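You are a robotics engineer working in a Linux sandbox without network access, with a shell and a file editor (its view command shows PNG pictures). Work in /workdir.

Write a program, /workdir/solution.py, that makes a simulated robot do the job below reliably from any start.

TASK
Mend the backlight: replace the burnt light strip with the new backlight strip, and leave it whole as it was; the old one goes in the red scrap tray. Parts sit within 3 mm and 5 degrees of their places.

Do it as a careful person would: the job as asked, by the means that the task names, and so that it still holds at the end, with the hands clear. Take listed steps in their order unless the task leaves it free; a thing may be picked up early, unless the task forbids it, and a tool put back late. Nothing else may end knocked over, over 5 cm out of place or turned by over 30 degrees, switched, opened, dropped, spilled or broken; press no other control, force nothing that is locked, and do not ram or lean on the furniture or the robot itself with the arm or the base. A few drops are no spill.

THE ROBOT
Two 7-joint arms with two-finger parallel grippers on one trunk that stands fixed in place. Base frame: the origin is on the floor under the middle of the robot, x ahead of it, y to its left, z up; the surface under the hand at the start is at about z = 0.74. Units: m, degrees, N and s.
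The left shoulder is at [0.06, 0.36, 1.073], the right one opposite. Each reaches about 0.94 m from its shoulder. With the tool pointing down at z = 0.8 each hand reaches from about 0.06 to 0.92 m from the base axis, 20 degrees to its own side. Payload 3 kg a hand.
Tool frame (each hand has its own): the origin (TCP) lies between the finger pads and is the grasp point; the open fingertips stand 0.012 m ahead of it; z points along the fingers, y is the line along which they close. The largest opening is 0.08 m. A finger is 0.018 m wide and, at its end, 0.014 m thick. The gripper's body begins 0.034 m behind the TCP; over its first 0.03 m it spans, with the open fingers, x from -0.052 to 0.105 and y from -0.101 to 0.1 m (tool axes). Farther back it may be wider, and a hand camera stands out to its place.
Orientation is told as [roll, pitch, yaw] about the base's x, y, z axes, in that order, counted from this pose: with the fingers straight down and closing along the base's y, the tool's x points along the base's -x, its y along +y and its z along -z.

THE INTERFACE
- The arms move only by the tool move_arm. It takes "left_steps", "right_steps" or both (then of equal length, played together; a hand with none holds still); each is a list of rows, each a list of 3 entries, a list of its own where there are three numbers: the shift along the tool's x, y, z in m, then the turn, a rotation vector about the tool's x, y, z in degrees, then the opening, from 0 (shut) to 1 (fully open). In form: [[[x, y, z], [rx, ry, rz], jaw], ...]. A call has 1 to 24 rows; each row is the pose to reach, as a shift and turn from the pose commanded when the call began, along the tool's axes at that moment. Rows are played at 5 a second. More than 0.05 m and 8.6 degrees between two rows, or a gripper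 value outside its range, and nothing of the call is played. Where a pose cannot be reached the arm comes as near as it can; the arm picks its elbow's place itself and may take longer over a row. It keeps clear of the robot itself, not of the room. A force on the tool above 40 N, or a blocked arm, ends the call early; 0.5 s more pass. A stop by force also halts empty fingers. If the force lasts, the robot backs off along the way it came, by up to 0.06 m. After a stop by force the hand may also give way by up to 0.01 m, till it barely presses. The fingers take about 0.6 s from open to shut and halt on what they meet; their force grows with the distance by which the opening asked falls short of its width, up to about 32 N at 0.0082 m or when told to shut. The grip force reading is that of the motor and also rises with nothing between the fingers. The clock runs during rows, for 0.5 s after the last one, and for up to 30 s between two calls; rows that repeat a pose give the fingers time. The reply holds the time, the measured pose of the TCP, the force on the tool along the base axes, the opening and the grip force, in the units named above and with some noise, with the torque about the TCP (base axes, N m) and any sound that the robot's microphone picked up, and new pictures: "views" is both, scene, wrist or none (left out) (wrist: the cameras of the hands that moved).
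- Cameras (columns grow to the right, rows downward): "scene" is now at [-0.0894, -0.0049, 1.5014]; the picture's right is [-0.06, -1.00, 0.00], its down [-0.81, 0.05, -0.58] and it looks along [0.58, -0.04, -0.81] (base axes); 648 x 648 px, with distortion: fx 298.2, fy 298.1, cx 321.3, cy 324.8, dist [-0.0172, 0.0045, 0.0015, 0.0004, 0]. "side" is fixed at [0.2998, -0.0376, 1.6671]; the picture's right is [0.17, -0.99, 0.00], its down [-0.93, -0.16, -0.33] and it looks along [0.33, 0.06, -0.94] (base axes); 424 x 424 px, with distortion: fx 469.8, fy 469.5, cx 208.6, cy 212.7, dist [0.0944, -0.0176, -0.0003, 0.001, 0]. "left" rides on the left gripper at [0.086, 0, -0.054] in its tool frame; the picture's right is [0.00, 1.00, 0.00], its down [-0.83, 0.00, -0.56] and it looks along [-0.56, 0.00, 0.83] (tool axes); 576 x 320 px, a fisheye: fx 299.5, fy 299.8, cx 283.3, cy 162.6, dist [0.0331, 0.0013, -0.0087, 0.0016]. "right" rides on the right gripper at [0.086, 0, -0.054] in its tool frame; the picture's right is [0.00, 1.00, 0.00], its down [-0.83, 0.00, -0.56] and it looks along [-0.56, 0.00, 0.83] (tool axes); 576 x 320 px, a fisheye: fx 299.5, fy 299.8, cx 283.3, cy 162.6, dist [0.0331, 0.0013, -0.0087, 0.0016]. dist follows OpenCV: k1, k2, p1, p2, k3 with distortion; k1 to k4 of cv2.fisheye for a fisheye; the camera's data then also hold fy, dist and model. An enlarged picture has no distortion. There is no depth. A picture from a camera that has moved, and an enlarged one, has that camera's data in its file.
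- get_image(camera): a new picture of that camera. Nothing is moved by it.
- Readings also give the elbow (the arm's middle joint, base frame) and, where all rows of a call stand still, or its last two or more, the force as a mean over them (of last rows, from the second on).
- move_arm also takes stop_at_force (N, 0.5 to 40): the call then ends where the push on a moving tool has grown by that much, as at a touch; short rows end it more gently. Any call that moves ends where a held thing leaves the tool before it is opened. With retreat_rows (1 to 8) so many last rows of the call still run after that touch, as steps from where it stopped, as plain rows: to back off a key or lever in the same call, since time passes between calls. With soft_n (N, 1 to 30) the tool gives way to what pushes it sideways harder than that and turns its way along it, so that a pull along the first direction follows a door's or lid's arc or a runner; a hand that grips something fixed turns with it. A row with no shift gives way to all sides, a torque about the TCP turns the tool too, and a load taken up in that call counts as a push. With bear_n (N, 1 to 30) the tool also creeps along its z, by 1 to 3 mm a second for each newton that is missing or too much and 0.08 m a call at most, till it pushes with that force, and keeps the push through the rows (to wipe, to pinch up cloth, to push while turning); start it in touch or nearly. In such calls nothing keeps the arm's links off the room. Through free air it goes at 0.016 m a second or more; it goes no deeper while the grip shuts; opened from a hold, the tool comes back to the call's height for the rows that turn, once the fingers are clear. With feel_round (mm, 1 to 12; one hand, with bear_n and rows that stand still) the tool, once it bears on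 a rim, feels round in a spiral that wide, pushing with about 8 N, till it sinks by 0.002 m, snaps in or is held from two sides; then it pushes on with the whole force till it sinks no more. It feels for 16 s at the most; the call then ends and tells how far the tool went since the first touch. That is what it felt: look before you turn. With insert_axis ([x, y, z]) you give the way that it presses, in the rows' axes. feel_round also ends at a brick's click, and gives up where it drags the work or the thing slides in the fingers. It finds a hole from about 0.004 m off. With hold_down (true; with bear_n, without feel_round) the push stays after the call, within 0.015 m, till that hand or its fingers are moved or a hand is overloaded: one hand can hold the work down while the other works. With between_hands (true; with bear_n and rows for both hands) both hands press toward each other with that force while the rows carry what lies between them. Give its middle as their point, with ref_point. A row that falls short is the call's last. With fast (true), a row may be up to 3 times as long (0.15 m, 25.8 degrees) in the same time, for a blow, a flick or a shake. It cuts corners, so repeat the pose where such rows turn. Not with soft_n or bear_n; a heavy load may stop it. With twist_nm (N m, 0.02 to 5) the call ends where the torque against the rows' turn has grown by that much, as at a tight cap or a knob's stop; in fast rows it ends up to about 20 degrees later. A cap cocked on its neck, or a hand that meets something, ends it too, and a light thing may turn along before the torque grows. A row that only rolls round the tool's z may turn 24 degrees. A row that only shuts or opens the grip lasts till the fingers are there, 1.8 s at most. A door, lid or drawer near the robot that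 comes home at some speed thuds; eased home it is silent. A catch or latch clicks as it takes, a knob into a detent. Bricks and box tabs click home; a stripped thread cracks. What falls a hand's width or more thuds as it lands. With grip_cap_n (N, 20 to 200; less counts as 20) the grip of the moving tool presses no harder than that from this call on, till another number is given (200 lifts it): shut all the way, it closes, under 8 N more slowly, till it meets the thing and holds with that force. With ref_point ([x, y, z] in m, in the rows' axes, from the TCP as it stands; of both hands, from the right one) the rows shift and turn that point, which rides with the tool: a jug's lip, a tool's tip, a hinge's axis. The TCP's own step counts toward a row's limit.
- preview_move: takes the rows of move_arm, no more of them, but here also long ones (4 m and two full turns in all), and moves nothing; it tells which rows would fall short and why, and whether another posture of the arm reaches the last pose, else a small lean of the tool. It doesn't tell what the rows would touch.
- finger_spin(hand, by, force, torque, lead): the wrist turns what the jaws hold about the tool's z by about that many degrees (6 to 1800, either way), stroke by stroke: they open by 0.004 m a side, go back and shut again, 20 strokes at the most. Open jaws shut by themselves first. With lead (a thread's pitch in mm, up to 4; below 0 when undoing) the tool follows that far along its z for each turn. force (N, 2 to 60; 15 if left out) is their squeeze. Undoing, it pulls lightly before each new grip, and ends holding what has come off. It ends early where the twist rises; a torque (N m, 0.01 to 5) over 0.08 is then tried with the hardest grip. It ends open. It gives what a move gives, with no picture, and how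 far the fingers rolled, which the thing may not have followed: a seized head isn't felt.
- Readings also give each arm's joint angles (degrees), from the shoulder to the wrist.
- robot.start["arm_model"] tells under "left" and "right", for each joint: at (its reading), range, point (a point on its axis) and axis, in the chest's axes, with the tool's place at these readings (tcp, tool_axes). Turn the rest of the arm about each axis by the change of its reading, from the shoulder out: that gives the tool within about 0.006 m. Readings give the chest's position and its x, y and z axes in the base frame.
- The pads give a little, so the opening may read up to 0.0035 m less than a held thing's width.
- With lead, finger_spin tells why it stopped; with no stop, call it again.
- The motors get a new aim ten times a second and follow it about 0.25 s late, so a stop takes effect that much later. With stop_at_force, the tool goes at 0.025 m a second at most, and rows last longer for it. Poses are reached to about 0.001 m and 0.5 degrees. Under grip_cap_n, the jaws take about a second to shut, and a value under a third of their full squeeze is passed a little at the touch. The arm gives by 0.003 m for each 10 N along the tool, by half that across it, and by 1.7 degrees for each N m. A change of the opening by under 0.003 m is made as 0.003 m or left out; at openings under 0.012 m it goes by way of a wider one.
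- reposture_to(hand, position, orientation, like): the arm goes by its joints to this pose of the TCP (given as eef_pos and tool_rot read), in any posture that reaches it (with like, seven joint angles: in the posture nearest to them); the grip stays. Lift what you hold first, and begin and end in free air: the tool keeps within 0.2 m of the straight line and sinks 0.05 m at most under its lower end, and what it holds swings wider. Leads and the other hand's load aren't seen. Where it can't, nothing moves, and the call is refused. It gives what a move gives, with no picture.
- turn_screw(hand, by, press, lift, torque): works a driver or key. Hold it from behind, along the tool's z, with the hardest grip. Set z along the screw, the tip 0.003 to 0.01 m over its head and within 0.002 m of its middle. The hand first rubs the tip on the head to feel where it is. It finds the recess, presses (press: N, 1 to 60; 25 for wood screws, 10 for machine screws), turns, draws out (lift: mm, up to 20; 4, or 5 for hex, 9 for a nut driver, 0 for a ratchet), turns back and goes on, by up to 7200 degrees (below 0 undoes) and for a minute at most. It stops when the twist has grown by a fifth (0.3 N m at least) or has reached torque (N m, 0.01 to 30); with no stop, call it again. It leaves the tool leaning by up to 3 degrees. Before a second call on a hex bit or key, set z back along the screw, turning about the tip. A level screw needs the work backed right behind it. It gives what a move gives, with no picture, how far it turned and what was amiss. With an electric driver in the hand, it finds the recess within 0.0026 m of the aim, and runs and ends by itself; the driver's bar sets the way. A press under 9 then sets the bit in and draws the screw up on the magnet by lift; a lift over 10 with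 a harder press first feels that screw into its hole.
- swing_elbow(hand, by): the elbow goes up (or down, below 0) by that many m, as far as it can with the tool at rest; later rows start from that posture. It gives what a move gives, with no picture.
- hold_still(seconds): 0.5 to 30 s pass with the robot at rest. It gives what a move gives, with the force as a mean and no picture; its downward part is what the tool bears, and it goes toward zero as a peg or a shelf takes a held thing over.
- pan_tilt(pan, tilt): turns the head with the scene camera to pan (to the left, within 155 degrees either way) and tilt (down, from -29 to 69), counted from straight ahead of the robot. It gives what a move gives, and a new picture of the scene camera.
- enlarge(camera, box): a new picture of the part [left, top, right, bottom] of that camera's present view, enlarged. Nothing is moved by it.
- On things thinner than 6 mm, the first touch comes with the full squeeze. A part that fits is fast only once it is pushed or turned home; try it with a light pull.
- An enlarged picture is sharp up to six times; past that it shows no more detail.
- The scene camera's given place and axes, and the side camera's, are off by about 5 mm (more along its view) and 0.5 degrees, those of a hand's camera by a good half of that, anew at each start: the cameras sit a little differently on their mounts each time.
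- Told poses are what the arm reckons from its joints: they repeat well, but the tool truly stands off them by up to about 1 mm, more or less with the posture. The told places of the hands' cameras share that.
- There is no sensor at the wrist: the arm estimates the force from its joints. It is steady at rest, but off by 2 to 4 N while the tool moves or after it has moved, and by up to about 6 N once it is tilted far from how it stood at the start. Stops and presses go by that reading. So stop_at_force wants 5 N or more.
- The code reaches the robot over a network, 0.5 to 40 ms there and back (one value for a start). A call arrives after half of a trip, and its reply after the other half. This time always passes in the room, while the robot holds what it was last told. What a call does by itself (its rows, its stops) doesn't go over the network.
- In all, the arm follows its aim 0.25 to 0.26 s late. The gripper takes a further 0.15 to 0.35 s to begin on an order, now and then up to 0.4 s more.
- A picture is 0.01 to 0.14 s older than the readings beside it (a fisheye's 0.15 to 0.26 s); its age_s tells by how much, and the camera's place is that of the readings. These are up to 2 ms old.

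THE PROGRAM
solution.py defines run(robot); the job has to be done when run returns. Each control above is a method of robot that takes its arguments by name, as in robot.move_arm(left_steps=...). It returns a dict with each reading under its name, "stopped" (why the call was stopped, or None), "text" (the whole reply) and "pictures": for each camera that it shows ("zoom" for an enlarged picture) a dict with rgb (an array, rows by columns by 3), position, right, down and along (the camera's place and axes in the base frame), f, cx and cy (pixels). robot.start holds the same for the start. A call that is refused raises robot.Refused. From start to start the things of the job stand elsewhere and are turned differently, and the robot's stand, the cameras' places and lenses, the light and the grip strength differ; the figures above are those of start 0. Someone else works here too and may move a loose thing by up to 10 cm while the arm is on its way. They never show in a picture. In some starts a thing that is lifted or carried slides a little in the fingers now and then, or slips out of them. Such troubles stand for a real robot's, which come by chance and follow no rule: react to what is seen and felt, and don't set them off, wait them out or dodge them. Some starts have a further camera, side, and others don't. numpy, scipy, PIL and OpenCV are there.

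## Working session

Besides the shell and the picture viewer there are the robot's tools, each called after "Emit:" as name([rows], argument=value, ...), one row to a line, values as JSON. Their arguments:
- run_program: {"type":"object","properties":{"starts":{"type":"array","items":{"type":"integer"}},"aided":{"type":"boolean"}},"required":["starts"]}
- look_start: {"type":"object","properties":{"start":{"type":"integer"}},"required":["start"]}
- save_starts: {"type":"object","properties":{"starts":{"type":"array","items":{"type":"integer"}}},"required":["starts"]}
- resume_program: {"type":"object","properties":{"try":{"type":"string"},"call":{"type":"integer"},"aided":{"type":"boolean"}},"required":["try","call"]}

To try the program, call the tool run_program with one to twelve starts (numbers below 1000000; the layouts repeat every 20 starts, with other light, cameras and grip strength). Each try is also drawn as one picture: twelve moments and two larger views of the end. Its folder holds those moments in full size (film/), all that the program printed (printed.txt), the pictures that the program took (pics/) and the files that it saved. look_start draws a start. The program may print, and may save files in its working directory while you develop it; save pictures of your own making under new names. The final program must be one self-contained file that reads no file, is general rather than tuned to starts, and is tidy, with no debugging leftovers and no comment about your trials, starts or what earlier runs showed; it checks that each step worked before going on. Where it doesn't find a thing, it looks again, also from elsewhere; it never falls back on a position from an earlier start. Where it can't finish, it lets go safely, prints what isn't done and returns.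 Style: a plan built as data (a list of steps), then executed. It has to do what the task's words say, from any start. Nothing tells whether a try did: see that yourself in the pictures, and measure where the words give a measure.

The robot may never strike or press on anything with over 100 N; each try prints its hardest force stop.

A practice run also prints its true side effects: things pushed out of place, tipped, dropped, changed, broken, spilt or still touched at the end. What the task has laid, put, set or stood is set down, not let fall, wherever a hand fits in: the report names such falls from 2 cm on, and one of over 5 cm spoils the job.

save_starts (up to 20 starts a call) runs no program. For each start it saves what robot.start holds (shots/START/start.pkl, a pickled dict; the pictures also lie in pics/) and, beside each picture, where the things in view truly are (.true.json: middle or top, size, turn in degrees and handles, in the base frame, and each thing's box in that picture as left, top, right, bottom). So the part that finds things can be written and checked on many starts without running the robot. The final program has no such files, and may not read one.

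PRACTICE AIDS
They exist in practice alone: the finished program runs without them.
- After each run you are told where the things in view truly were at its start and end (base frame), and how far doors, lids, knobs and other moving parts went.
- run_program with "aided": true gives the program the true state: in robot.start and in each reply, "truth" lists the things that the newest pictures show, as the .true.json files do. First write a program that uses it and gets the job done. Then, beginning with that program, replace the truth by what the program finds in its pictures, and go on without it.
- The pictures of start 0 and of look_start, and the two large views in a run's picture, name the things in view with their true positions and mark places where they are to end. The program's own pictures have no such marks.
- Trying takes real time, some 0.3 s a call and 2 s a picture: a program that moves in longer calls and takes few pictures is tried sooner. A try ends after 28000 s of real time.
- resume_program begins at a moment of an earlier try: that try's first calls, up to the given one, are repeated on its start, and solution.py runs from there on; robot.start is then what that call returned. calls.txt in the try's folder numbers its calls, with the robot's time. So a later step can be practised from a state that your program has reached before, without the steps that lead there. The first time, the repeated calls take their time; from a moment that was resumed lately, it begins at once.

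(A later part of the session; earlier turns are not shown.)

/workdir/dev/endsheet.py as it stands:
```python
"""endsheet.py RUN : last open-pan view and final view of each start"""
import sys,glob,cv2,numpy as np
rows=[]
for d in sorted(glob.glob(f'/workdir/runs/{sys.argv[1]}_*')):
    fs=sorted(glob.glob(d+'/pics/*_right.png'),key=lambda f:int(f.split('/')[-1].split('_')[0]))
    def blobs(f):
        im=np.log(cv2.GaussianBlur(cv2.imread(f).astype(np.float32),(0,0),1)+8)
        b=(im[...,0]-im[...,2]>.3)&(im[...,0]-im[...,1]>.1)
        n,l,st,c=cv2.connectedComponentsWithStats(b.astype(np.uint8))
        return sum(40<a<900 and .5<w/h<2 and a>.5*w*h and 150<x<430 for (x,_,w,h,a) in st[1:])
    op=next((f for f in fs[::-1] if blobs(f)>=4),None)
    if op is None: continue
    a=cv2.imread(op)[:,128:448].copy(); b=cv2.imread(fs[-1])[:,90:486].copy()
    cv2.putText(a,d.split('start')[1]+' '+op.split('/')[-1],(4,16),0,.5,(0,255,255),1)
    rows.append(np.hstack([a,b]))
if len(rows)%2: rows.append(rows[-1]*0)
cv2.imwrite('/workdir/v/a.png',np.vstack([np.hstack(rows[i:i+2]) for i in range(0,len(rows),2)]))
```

Emit:
run_program(starts=[81,82,83,84,85,86,87,88,89,90])

```text
start 81: the program ran to its end; ended at 1009 s after 734 calls; force stops 3, the hardest at 40 N; side effects: none; picture: runs/047_start81/film.png
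truly, at the start (base frame, m): new backlight strip middle [0.567, 0.135, 0.763], turned 0.0 degrees; framed diffuser middle [0.597, -0.09, 0.782], turned -90.0 degrees; long rim bar middle [0.506, -0.09, 0.786], turned -90.0 degrees; long rim bar middle [0.688, -0.09, 0.786], turned -90.0 degrees; short rim bar middle [0.597, 0.061, 0.786], turned -90.0 degrees; short rim bar middle [0.597, -0.241, 0.786], turned -90.0 degrees; backlight scrap top [0.602, 0.211, 0.752], turned 88.0 degrees; red scrap tray middle [0.602, 0.211, 0.759], turned 88.0 degrees; repair board middle [0.567, -0.12, 0.749], turned -90.0 degrees; backlight pan middle [0.597, -0.09, 0.768], turned -90.0 degrees; yellow cloth middle [0.77, 0.484, 0.76], its own corners [[0.677, 0.554, 0.741], [0.712, 0.452, 0.741], [0.832, 0.389, 0.741], [0.763, 0.57, 0.758]], 22% lying open; leaflet middle [0.893, -0.077, 0.873], turned -95.0 degrees
truly, at the end (base frame, m): new backlight strip middle [0.599, -0.091, 0.762], turned -90.0 degrees; framed diffuser middle [0.599, -0.091, 0.782], turned -90.0 degrees; long rim bar middle [0.507, -0.091, 0.786], turned -90.0 degrees; long rim bar middle [0.69, -0.092, 0.786], turned -90.0 degrees; short rim bar middle [0.599, 0.06, 0.786], turned -90.0 degrees; short rim bar middle [0.598, -0.243, 0.786], turned -90.0 degrees; burnt light strip middle [0.602, 0.211, 0.757], turned -2.0 degrees; backlight scrap top [0.602, 0.212, 0.752], turned 88.0 degrees; red scrap tray middle [0.602, 0.212, 0.759], turned 88.0 degrees; white lead plug middle [0.696, -0.643, 0.752], turned 0.0 degrees; repair board middle [0.568, -0.12, 0.749], turned -90.0 degrees; grey lead plug middle [0.684, -0.703, 0.752], turned -2.0 degrees; yellow cloth middle [0.77, 0.484, 0.76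], its own corners [[0.677, 0.554, 0.741], [0.712, 0.452, 0.741], [0.832, 0.389, 0.741], [0.763, 0.57, 0.758]], 22% lying open; backlight pan middle [0.598, -0.092, 0.768], turned -90.0 degrees; lead board middle [0.79, -0.698, 0.744], turned -90.0 degrees; grey lead middle [0.79, -0.703, 0.751]
Could not put in the diffuser: the diffuser does not go into its seat.
Could not put in the right rim bar: stopped in row 6 (right hand): the held thing left the tool; the commanded pose is now the measured one.

start 82: the program ran to its end; ended at 856 s after 616 calls; force stops 2, the hardest at 40 N; side effects: none; picture: runs/047_start82/film.png
truly, at the start (base frame, m): new backlight strip middle [0.467, 0.185, 0.763], turned 0.0 degrees; framed diffuser middle [0.497, -0.04, 0.782], turned -90.0 degrees; long rim bar middle [0.406, -0.04, 0.786], turned -90.0 degrees; long rim bar middle [0.588, -0.04, 0.786], turned -90.0 degrees; short rim bar middle [0.497, 0.111, 0.786], turned -90.0 degrees; short rim bar middle [0.497, -0.191, 0.786], turned -90.0 degrees; backlight scrap top [0.467, 0.295, 0.752], turned -90.0 degrees; red scrap tray middle [0.467, 0.295, 0.759], turned -90.0 degrees; leaflet middle [0.756, -0.128, 0.873], turned -88.0 degrees; backlight pan middle [0.497, -0.04, 0.768], turned -90.0 degrees; repair board middle [0.467, -0.07, 0.749], turned -90.0 degrees; yellow cloth middle [0.67, 0.534, 0.76], its own corners [[0.577, 0.604, 0.741], [0.612, 0.502, 0.741], [0.732, 0.439, 0.741], [0.663, 0.62, 0.758]], 22% lying open
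truly, at the end (base frame, m): new backlight strip middle [0.5, -0.041, 0.762], turned -90.0 degrees; framed diffuser middle [0.5, -0.041, 0.782], turned -90.0 degrees; long rim bar middle [0.409, -0.041, 0.786], turned -90.0 degrees; long rim bar middle [0.592, -0.041, 0.786], turned -90.0 degrees; short rim bar middle [0.5, 0.11, 0.786], turned -90.0 degrees; short rim bar middle [0.5, -0.192, 0.786], turned -90.0 degrees; burnt light strip middle [0.468, 0.294, 0.757], turned -1.0 degrees; backlight scrap top [0.467, 0.296, 0.752], turned -90.0 degrees; red scrap tray middle [0.467, 0.296, 0.759], turned -90.0 degrees; white lead plug middle [0.596, -0.593, 0.752], turned 0.0 degrees; repair board middle [0.467, -0.07, 0.749], turned -90.0 degrees; grey lead plug middle [0.584, -0.653, 0.752], turned -2.0 degrees; yellow cloth middle [0.67, 0.534, 0.76], its own corners [[0.577, 0.604, 0.741], [0.612, 0.502, 0.741], [0.732, 0.439, 0.741], [0.663, 0.62, 0.758]], 22% lying open; backlight pan middle [0.5, -0.041, 0.768], turned -90.0 degrees; leaflet middle [0.756, -0.128, 0.873], turned -88.0 degrees; blue lead plug middle [0.554, -0.708, 0.752], turned -4.0 degrees

start 83: the program ran to its end; ended at 864 s after 625 calls; force stops 0; side effects: none; picture: runs/047_start83/film.png
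truly, at the start (base frame, m): new backlight strip middle [0.617, 0.135, 0.763], turned 0.0 degrees; framed diffuser middle [0.647, -0.09, 0.782], turned -90.0 degrees; long rim bar middle [0.556, -0.09, 0.786], turned -90.0 degrees; long rim bar middle [0.738, -0.09, 0.786], turned -90.0 degrees; short rim bar middle [0.647, 0.062, 0.786], turned -90.0 degrees; short rim bar middle [0.647, -0.241, 0.786], turned -90.0 degrees; backlight scrap top [0.617, 0.245, 0.752], turned -90.0 degrees; repair board middle [0.617, -0.12, 0.749], turned -90.0 degrees; backlight pan middle [0.647, -0.09, 0.768], turned -90.0 degrees; red scrap tray middle [0.617, 0.245, 0.759], turned -90.0 degrees; leaflet middle [0.918, -0.21, 0.873], turned -89.0 degrees
truly, at the end (base frame, m): new backlight strip middle [0.649, -0.092, 0.762], turned -90.0 degrees; framed diffuser middle [0.649, -0.092, 0.782], turned -91.0 degrees; long rim bar middle [0.558, -0.091, 0.786], turned -91.0 degrees; long rim bar middle [0.74, -0.093, 0.786], turned -91.0 degrees; short rim bar middle [0.651, 0.059, 0.786], turned -91.0 degrees; short rim bar middle [0.647, -0.243, 0.786], turned -91.0 degrees; burnt light strip middle [0.614, 0.243, 0.757], turned 0.0 degrees; backlight scrap top [0.617, 0.245, 0.752], turned -90.0 degrees; red scrap tray middle [0.617, 0.245, 0.759], turned -90.0 degrees; white lead plug middle [0.746, -0.643, 0.752], turned 0.0 degrees; repair board middle [0.618, -0.12, 0.749], turned -90.0 degrees; grey lead plug middle [0.734, -0.703, 0.752], turned -2.0 degrees; yellow cloth middle [0.82, 0.484, 0.76], its own corners [[0.727, 0.554, 0.741], [0.762, 0.452, 0.741], [0.882, 0.389, 0.741], [0.813, 0.57, 0.758]], 22% lying open; white lead middle [0.84, -0.643, 0.751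]; backlight pan middle [0.649, -0.092, 0.768], turned -91.0 degrees; leaflet middle [0.918, -0.21, 0.873], turned -89.0 degrees

start 84: the program ran to its end; ended at 947 s after 698 calls; force stops 2, the hardest at 40 N; side effects: none; picture: runs/047_start84/film.png
truly, at the start (base frame, m): new backlight strip middle [0.517, 0.085, 0.763], turned 0.0 degrees; framed diffuser middle [0.547, -0.14, 0.782], turned -90.0 degrees; long rim bar middle [0.456, -0.14, 0.786], turned -90.0 degrees; long rim bar middle [0.638, -0.14, 0.786], turned -90.0 degrees; short rim bar middle [0.547, 0.011, 0.786], turned -90.0 degrees; short rim bar middle [0.547, -0.291, 0.786], turned -90.0 degrees; backlight scrap top [0.517, 0.195, 0.752], turned -90.0 degrees; repair board middle [0.517, -0.17, 0.749], turned -90.0 degrees; backlight pan middle [0.547, -0.14, 0.768], turned -90.0 degrees; red scrap tray middle [0.517, 0.195, 0.759], turned -90.0 degrees; leaflet middle [0.824, -0.093, 0.873], turned -90.0 degrees; yellow cloth middle [0.72, 0.434, 0.76], its own corners [[0.627, 0.503, 0.741], [0.662, 0.402, 0.741], [0.783, 0.339, 0.741], [0.713, 0.52, 0.758]], 22% lying open
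truly, at the end (base frame, m): new backlight strip middle [0.549, -0.139, 0.762], turned -91.0 degrees; framed diffuser middle [0.549, -0.139, 0.782], turned -91.0 degrees; long rim bar middle [0.458, -0.139, 0.786], turned -90.0 degrees; long rim bar middle [0.64, -0.14, 0.786], turned -91.0 degrees; short rim bar middle [0.55, 0.012, 0.786], turned -90.0 degrees; short rim bar middle [0.548, -0.291, 0.786], turned -90.0 degrees; burnt light strip middle [0.518, 0.194, 0.757], turned 0.0 degrees; backlight scrap top [0.517, 0.195, 0.752], turned -90.0 degrees; red scrap tray middle [0.517, 0.195, 0.759], turned -90.0 degrees; white lead plug middle [0.646, -0.693, 0.752], turned 0.0 degrees; repair board middle [0.517, -0.17, 0.749], turned -90.0 degrees; grey lead plug middle [0.633, -0.753, 0.752], turned -2.0 degrees; yellow cloth middle [0.72, 0.434, 0.76], its own corners [[0.627, 0.503, 0.741], [0.662, 0.402, 0.741], [0.783, 0.339, 0.741], [0.713, 0.52, 0.758]], 22% lying open; backlight pan middle [0.549, -0.139, 0.768], turned -90.0 degrees; blue lead plug middle [0.603, -0.808, 0.752], turned -4.0 degrees; lead board middle [0.74, -0.748, 0.744], turned -90.0 degrees
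Could not take off the right rim bar: stopped in row 12 (right hand): the held thing left the tool; the commanded pose is now the measured one.
Could not take off the right rim bar: the right rim bar is not where it was.

start 85: the program ran to its end; ended at 806 s after 585 calls; force stops 0; side effects: none; picture: runs/047_start85/film.png
truly, at the start (base frame, m): new backlight strip middle [0.517, 0.085, 0.763], turned 0.0 degrees; framed diffuser middle [0.547, -0.14, 0.782], turned -90.0 degrees; long rim bar middle [0.456, -0.14, 0.786], turned -90.0 degrees; long rim bar middle [0.638, -0.14, 0.786], turned -90.0 degrees; short rim bar middle [0.547, 0.011, 0.786], turned -90.0 degrees; short rim bar middle [0.547, -0.291, 0.786], turned -90.0 degrees; backlight scrap top [0.517, 0.195, 0.752], turned -90.0 degrees; repair board middle [0.517, -0.17, 0.749], turned -90.0 degrees; backlight pan middle [0.547, -0.14, 0.768], turned -90.0 degrees; red scrap tray middle [0.517, 0.195, 0.759], turned -90.0 degrees; leaflet middle [0.811, -0.156, 0.873], turned -90.0 degrees; yellow cloth middle [0.72, 0.434, 0.76], its own corners [[0.627, 0.504, 0.741], [0.662, 0.402, 0.741], [0.782, 0.339, 0.741], [0.713, 0.52, 0.758]], 22% lying open
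truly, at the end (base frame, m): new backlight strip middle [0.549, -0.14, 0.762], turned -90.0 degrees; framed diffuser middle [0.549, -0.141, 0.782], turned -90.0 degrees; long rim bar middle [0.458, -0.14, 0.786], turned -90.0 degrees; long rim bar middle [0.64, -0.14, 0.786], turned -90.0 degrees; short rim bar middle [0.549, 0.011, 0.786], turned -90.0 degrees; short rim bar middle [0.549, -0.292, 0.786], turned -90.0 degrees; burnt light strip middle [0.516, 0.194, 0.757], turned 0.0 degrees; backlight scrap top [0.517, 0.195, 0.752], turned -90.0 degrees; red scrap tray middle [0.517, 0.195, 0.759], turned -90.0 degrees; white lead plug middle [0.646, -0.693, 0.752], turned 0.0 degrees; repair board middle [0.517, -0.17, 0.749], turned -90.0 degrees; grey lead plug middle [0.634, -0.753, 0.752], turned -2.0 degrees; yellow cloth middle [0.72, 0.434, 0.76], its own corners [[0.627, 0.504, 0.741], [0.662, 0.402, 0.741], [0.782, 0.339, 0.741], [0.713, 0.52, 0.758]], 22% lying open; backlight pan middle [0.549, -0.14, 0.768], turned -90.0 degrees; blue lead plug middle [0.604, -0.808, 0.752], turned -4.0 degrees; lead board middle [0.74, -0.748, 0.744], turned -90.0 degrees

start 86: the program ran to its end; ended at 830 s after 606 calls; force stops 3, the hardest at 40 N; side effects: none; picture: runs/047_start86/film.png
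truly, at the start (base frame, m): new backlight strip middle [0.467, 0.185, 0.763], turned 0.0 degrees; framed diffuser middle [0.497, -0.04, 0.782], turned -90.0 degrees; long rim bar middle [0.406, -0.04, 0.786], turned -90.0 degrees; long rim bar middle [0.588, -0.04, 0.786], turned -90.0 degrees; short rim bar middle [0.497, 0.111, 0.786], turned -90.0 degrees; short rim bar middle [0.497, -0.191, 0.786], turned -90.0 degrees; backlight scrap top [0.467, 0.295, 0.752], turned -90.0 degrees; red scrap tray middle [0.467, 0.295, 0.759], turned -90.0 degrees; backlight pan middle [0.497, -0.04, 0.768], turned -90.0 degrees; repair board middle [0.467, -0.07, 0.749], turned -90.0 degrees; leaflet middle [0.791, -0.083, 0.873], turned -86.0 degrees
truly, at the end (base frame, m): new backlight strip middle [0.498, -0.04, 0.762], turned -90.0 degrees; framed diffuser middle [0.498, -0.04, 0.782], turned -90.0 degrees; long rim bar middle [0.407, -0.039, 0.786], turned -90.0 degrees; long rim bar middle [0.589, -0.04, 0.786], turned -90.0 degrees; short rim bar middle [0.499, 0.112, 0.786], turned -90.0 degrees; short rim bar middle [0.497, -0.191, 0.786], turned -90.0 degrees; burnt light strip middle [0.464, 0.294, 0.757], turned 0.0 degrees; backlight scrap top [0.467, 0.295, 0.752], turned -90.0 degrees; red scrap tray middle [0.467, 0.295, 0.759], turned -90.0 degrees; white lead plug middle [0.596, -0.593, 0.752], turned 0.0 degrees; repair board middle [0.467, -0.07, 0.749], turned -90.0 degrees; grey lead plug middle [0.584, -0.653, 0.752], turned -2.0 degrees; backlight pan middle [0.498, -0.04, 0.768], turned -90.0 degrees; yellow cloth middle [0.67, 0.534, 0.76], its own corners [[0.577, 0.604, 0.741], [0.612, 0.502, 0.741], [0.732, 0.439, 0.741], [0.663, 0.62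, 0.758]], 22% lying open; blue lead plug middle [0.554, -0.708, 0.752], turned -4.0 degrees; lead board middle [0.69, -0.648, 0.744], turned -90.0 degrees

start 87: the program ran to its end; ended at 895 s after 663 calls; force stops 2, the hardest at 40 N; side effects: none; picture: runs/047_start87/film.png
truly, at the start (base frame, m): new backlight strip middle [0.517, 0.135, 0.763], turned 0.0 degrees; framed diffuser middle [0.547, -0.09, 0.782], turned -90.0 degrees; long rim bar middle [0.456, -0.09, 0.786], turned -90.0 degrees; long rim bar middle [0.638, -0.09, 0.786], turned -90.0 degrees; short rim bar middle [0.547, 0.061, 0.786], turned -90.0 degrees; short rim bar middle [0.547, -0.241, 0.786], turned -90.0 degrees; backlight scrap top [0.517, 0.245, 0.752], turned -90.0 degrees; red scrap tray middle [0.517, 0.245, 0.759], turned -90.0 degrees; backlight pan middle [0.547, -0.09, 0.768], turned -90.0 degrees; repair board middle [0.517, -0.12, 0.749], turned -90.0 degrees; leaflet middle [0.839, -0.03, 0.873], turned -95.0 degrees; yellow cloth middle [0.72, 0.484, 0.76], its own corners [[0.627, 0.554, 0.741], [0.662, 0.452, 0.741], [0.782, 0.389, 0.741], [0.713, 0.57, 0.758]], 22% lying open
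truly, at the end (base frame, m): new backlight strip middle [0.549, -0.092, 0.762], turned -90.0 degrees; framed diffuser middle [0.549, -0.092, 0.782], turned -90.0 degrees; long rim bar middle [0.458, -0.092, 0.786], turned -90.0 degrees; long rim bar middle [0.64, -0.092, 0.786], turned -90.0 degrees; short rim bar middle [0.549, 0.059, 0.786], turned -90.0 degrees; short rim bar middle [0.55, -0.243, 0.786], turned -90.0 degrees; burnt light strip middle [0.518, 0.244, 0.757], turned 0.0 degrees; backlight scrap top [0.517, 0.245, 0.752], turned -90.0 degrees; red scrap tray middle [0.517, 0.245, 0.759], turned -90.0 degrees; white lead plug middle [0.646, -0.643, 0.752], turned 0.0 degrees; repair board middle [0.517, -0.12, 0.749], turned -90.0 degrees; grey lead plug middle [0.634, -0.703, 0.752], turned -2.0 degrees; yellow cloth middle [0.72, 0.484, 0.76], its own corners [[0.627, 0.554, 0.741], [0.662, 0.452, 0.741], [0.782, 0.389, 0.741], [0.713, 0.57, 0.758]], 22% lying open; backlight pan middle [0.549, -0.092, 0.768], turned -90.0 degrees; lead board middle [0.74, -0.698, 0.744], turned -90.0 degrees; leaflet middle [0.839, -0.03, 0.873], turned -95.0 degrees
Could not put in the right rim bar: stopped in row 6 (right hand): the held thing left the tool; the commanded pose is now the measured one.

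start 88: the program ran to its end; ended at 823 s after 608 calls; force stops 0; side effects: none; picture: runs/047_start88/film.png
truly, at the start (base frame, m): new backlight strip middle [0.517, 0.085, 0.763], turned 0.0 degrees; framed diffuser middle [0.547, -0.14, 0.782], turned -90.0 degrees; long rim bar middle [0.456, -0.14, 0.786], turned -90.0 degrees; long rim bar middle [0.638, -0.14, 0.786], turned -90.0 degrees; short rim bar middle [0.547, 0.011, 0.786], turned -90.0 degrees; short rim bar middle [0.547, -0.291, 0.786], turned -90.0 degrees; backlight scrap top [0.517, 0.195, 0.752], turned -90.0 degrees; red scrap tray middle [0.517, 0.195, 0.759], turned -90.0 degrees; repair board middle [0.517, -0.17, 0.749], turned -90.0 degrees; backlight pan middle [0.547, -0.14, 0.768], turned -90.0 degrees; yellow cloth middle [0.72, 0.434, 0.76], its own corners [[0.627, 0.504, 0.741], [0.662, 0.402, 0.741], [0.782, 0.339, 0.741], [0.713, 0.52, 0.758]], 22% lying open; leaflet middle [0.835, -0.169, 0.873], turned -99.0 degrees
truly, at the end (base frame, m): new backlight strip middle [0.548, -0.143, 0.762], turned -91.0 degrees; framed diffuser middle [0.548, -0.143, 0.782], turned -91.0 degrees; long rim bar middle [0.457, -0.142, 0.786], turned -91.0 degrees; long rim bar middle [0.639, -0.144, 0.786], turned -91.0 degrees; short rim bar middle [0.55, 0.008, 0.786], turned -91.0 degrees; short rim bar middle [0.547, -0.294, 0.786], turned -91.0 degrees; burnt light strip middle [0.516, 0.193, 0.757], turned 0.0 degrees; backlight scrap top [0.517, 0.195, 0.752], turned -90.0 degrees; red scrap tray middle [0.517, 0.195, 0.759], turned -90.0 degrees; white lead plug middle [0.646, -0.693, 0.752], turned 0.0 degrees; repair board middle [0.517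, -0.17, 0.749], turned -90.0 degrees; grey lead plug middle [0.634, -0.753, 0.752], turned -2.0 degrees; yellow cloth middle [0.72, 0.434, 0.76], its own corners [[0.627, 0.504, 0.741], [0.662, 0.402, 0.741], [0.782, 0.339, 0.741], [0.713, 0.52, 0.758]], 22% lying open; backlight pan middle [0.548, -0.143, 0.768], turned -91.0 degrees; blue lead plug middle [0.604, -0.808, 0.752], turned -4.0 degrees; lead board middle [0.74, -0.748, 0.744], turned -90.0 degrees

start 89: the program ran to its end; ended at 878 s after 630 calls; force stops 1, the hardest at 40 N; side effects: none; picture: runs/047_start89/film.png
truly, at the start (base frame, m): new backlight strip middle [0.517, 0.135, 0.763], turned 0.0 degrees; framed diffuser middle [0.547, -0.09, 0.782], turned -90.0 degrees; long rim bar middle [0.456, -0.09, 0.786], turned -90.0 degrees; long rim bar middle [0.638, -0.09, 0.786], turned -90.0 degrees; short rim bar middle [0.547, 0.061, 0.786], turned -90.0 degrees; short rim bar middle [0.547, -0.241, 0.786], turned -90.0 degrees; backlight scrap top [0.517, 0.245, 0.752], turned -90.0 degrees; red scrap tray middle [0.517, 0.245, 0.759], turned -90.0 degrees; repair board middle [0.517, -0.12, 0.749], turned -90.0 degrees; backlight pan middle [0.547, -0.09, 0.768], turned -90.0 degrees; leaflet middle [0.842, -0.119, 0.873], turned -88.0 degrees; yellow cloth middle [0.72, 0.484, 0.76], its own corners [[0.627, 0.554, 0.741], [0.662, 0.452, 0.741], [0.782, 0.389, 0.741], [0.713, 0.57, 0.758]], 22% lying open
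truly, at the end (base frame, m): new backlight strip middle [0.549, -0.091, 0.762], turned -90.0 degrees; framed diffuser middle [0.549, -0.091, 0.782], turned -90.0 degrees; long rim bar middle [0.458, -0.091, 0.786], turned -90.0 degrees; long rim bar middle [0.64, -0.091, 0.786], turned -90.0 degrees; short rim bar middle [0.549, 0.06, 0.786], turned -90.0 degrees; short rim bar middle [0.549, -0.242, 0.786], turned -90.0 degrees; burnt light strip middle [0.518, 0.244, 0.757], turned 0.0 degrees; backlight scrap top [0.517, 0.245, 0.752], turned -90.0 degrees; red scrap tray middle [0.517, 0.245, 0.759], turned -90.0 degrees; white lead plug middle [0.646, -0.643, 0.752], turned 0.0 degrees; repair board middle [0.517, -0.12, 0.749], turned -90.0 degrees; grey lead plug middle [0.634, -0.703, 0.752], turned -2.0 degrees; yellow cloth middle [0.72, 0.484, 0.76], its own corners [[0.627, 0.554, 0.741], [0.662, 0.452, 0.741], [0.782, 0.389, 0.741], [0.713, 0.57, 0.758]], 22% lying open; backlight pan middle [0.549, -0.091, 0.768], turned -90.0 degrees; blue lead plug middle [0.604, -0.758, 0.752], turned -4.0 degrees; lead board middle [0.74, -0.698, 0.744], turned -90.0 degrees
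Could not put in the left rim bar: the left rim bar is not where it was.

start 90: the program ran to its end; ended at 886 s after 645 calls; force stops 3, the hardest at 40 N; side effects: none; picture: runs/047_start90/film.png
truly, at the start (base frame, m): new backlight strip middle [0.517, 0.135, 0.763], turned 0.0 degrees; framed diffuser middle [0.547, -0.09, 0.782], turned -90.0 degrees; long rim bar middle [0.456, -0.09, 0.786], turned -90.0 degrees; long rim bar middle [0.638, -0.09, 0.786], turned -90.0 degrees; short rim bar middle [0.547, 0.061, 0.786], turned -90.0 degrees; short rim bar middle [0.547, -0.241, 0.786], turned -90.0 degrees; backlight scrap top [0.517, 0.245, 0.752], turned -90.0 degrees; red scrap tray middle [0.517, 0.245, 0.759], turned -90.0 degrees; backlight pan middle [0.547, -0.09, 0.768], turned -90.0 degrees; repair board middle [0.517, -0.12, 0.749], turned -90.0 degrees; leaflet middle [0.812, -0.171, 0.873], turned -86.0 degrees; yellow cloth middle [0.72, 0.484, 0.76], its own corners [[0.627, 0.554, 0.741], [0.662, 0.452, 0.741], [0.782, 0.389, 0.741], [0.713, 0.57, 0.758]], 22% lying open
truly, at the end (base frame, m): new backlight strip middle [0.549, -0.092, 0.762], turned -91.0 degrees; framed diffuser middle [0.55, -0.092, 0.782], turned -91.0 degrees; long rim bar middle [0.458, -0.091, 0.786], turned -91.0 degrees; long rim bar middle [0.641, -0.093, 0.786], turned -91.0 degrees; short rim bar middle [0.551, 0.059, 0.786], turned -91.0 degrees; short rim bar middle [0.548, -0.244, 0.786], turned -91.0 degrees; burnt light strip middle [0.518, 0.243, 0.757], turned 0.0 degrees; backlight scrap top [0.517, 0.245, 0.752], turned -90.0 degrees; red scrap tray middle [0.517, 0.245, 0.759], turned -90.0 degrees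; white lead plug middle [0.646, -0.643, 0.752], turned 0.0 degrees; repair board middle [0.517, -0.12, 0.749], turned -90.0 degrees; grey lead plug middle [0.634, -0.703, 0.752], turned -2.0 degrees; yellow cloth middle [0.72, 0.484, 0.76], its own corners [[0.627, 0.554, 0.741], [0.662, 0.452, 0.741], [0.782, 0.389, 0.741], [0.713, 0.57, 0.758]], 22% lying open; backlight pan middle [0.549, -0.092, 0.768], turned -91.0 degrees; leaflet middle [0.812, -0.171, 0.873], turned -86.0 degrees; blue lead plug middle [0.604, -0.758, 0.752], turned -4.0 degrees
Could not put in the right support pin: the right support pin is not between the fingers.
```

```bash
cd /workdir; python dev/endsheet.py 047
```

```text
(no output)
```

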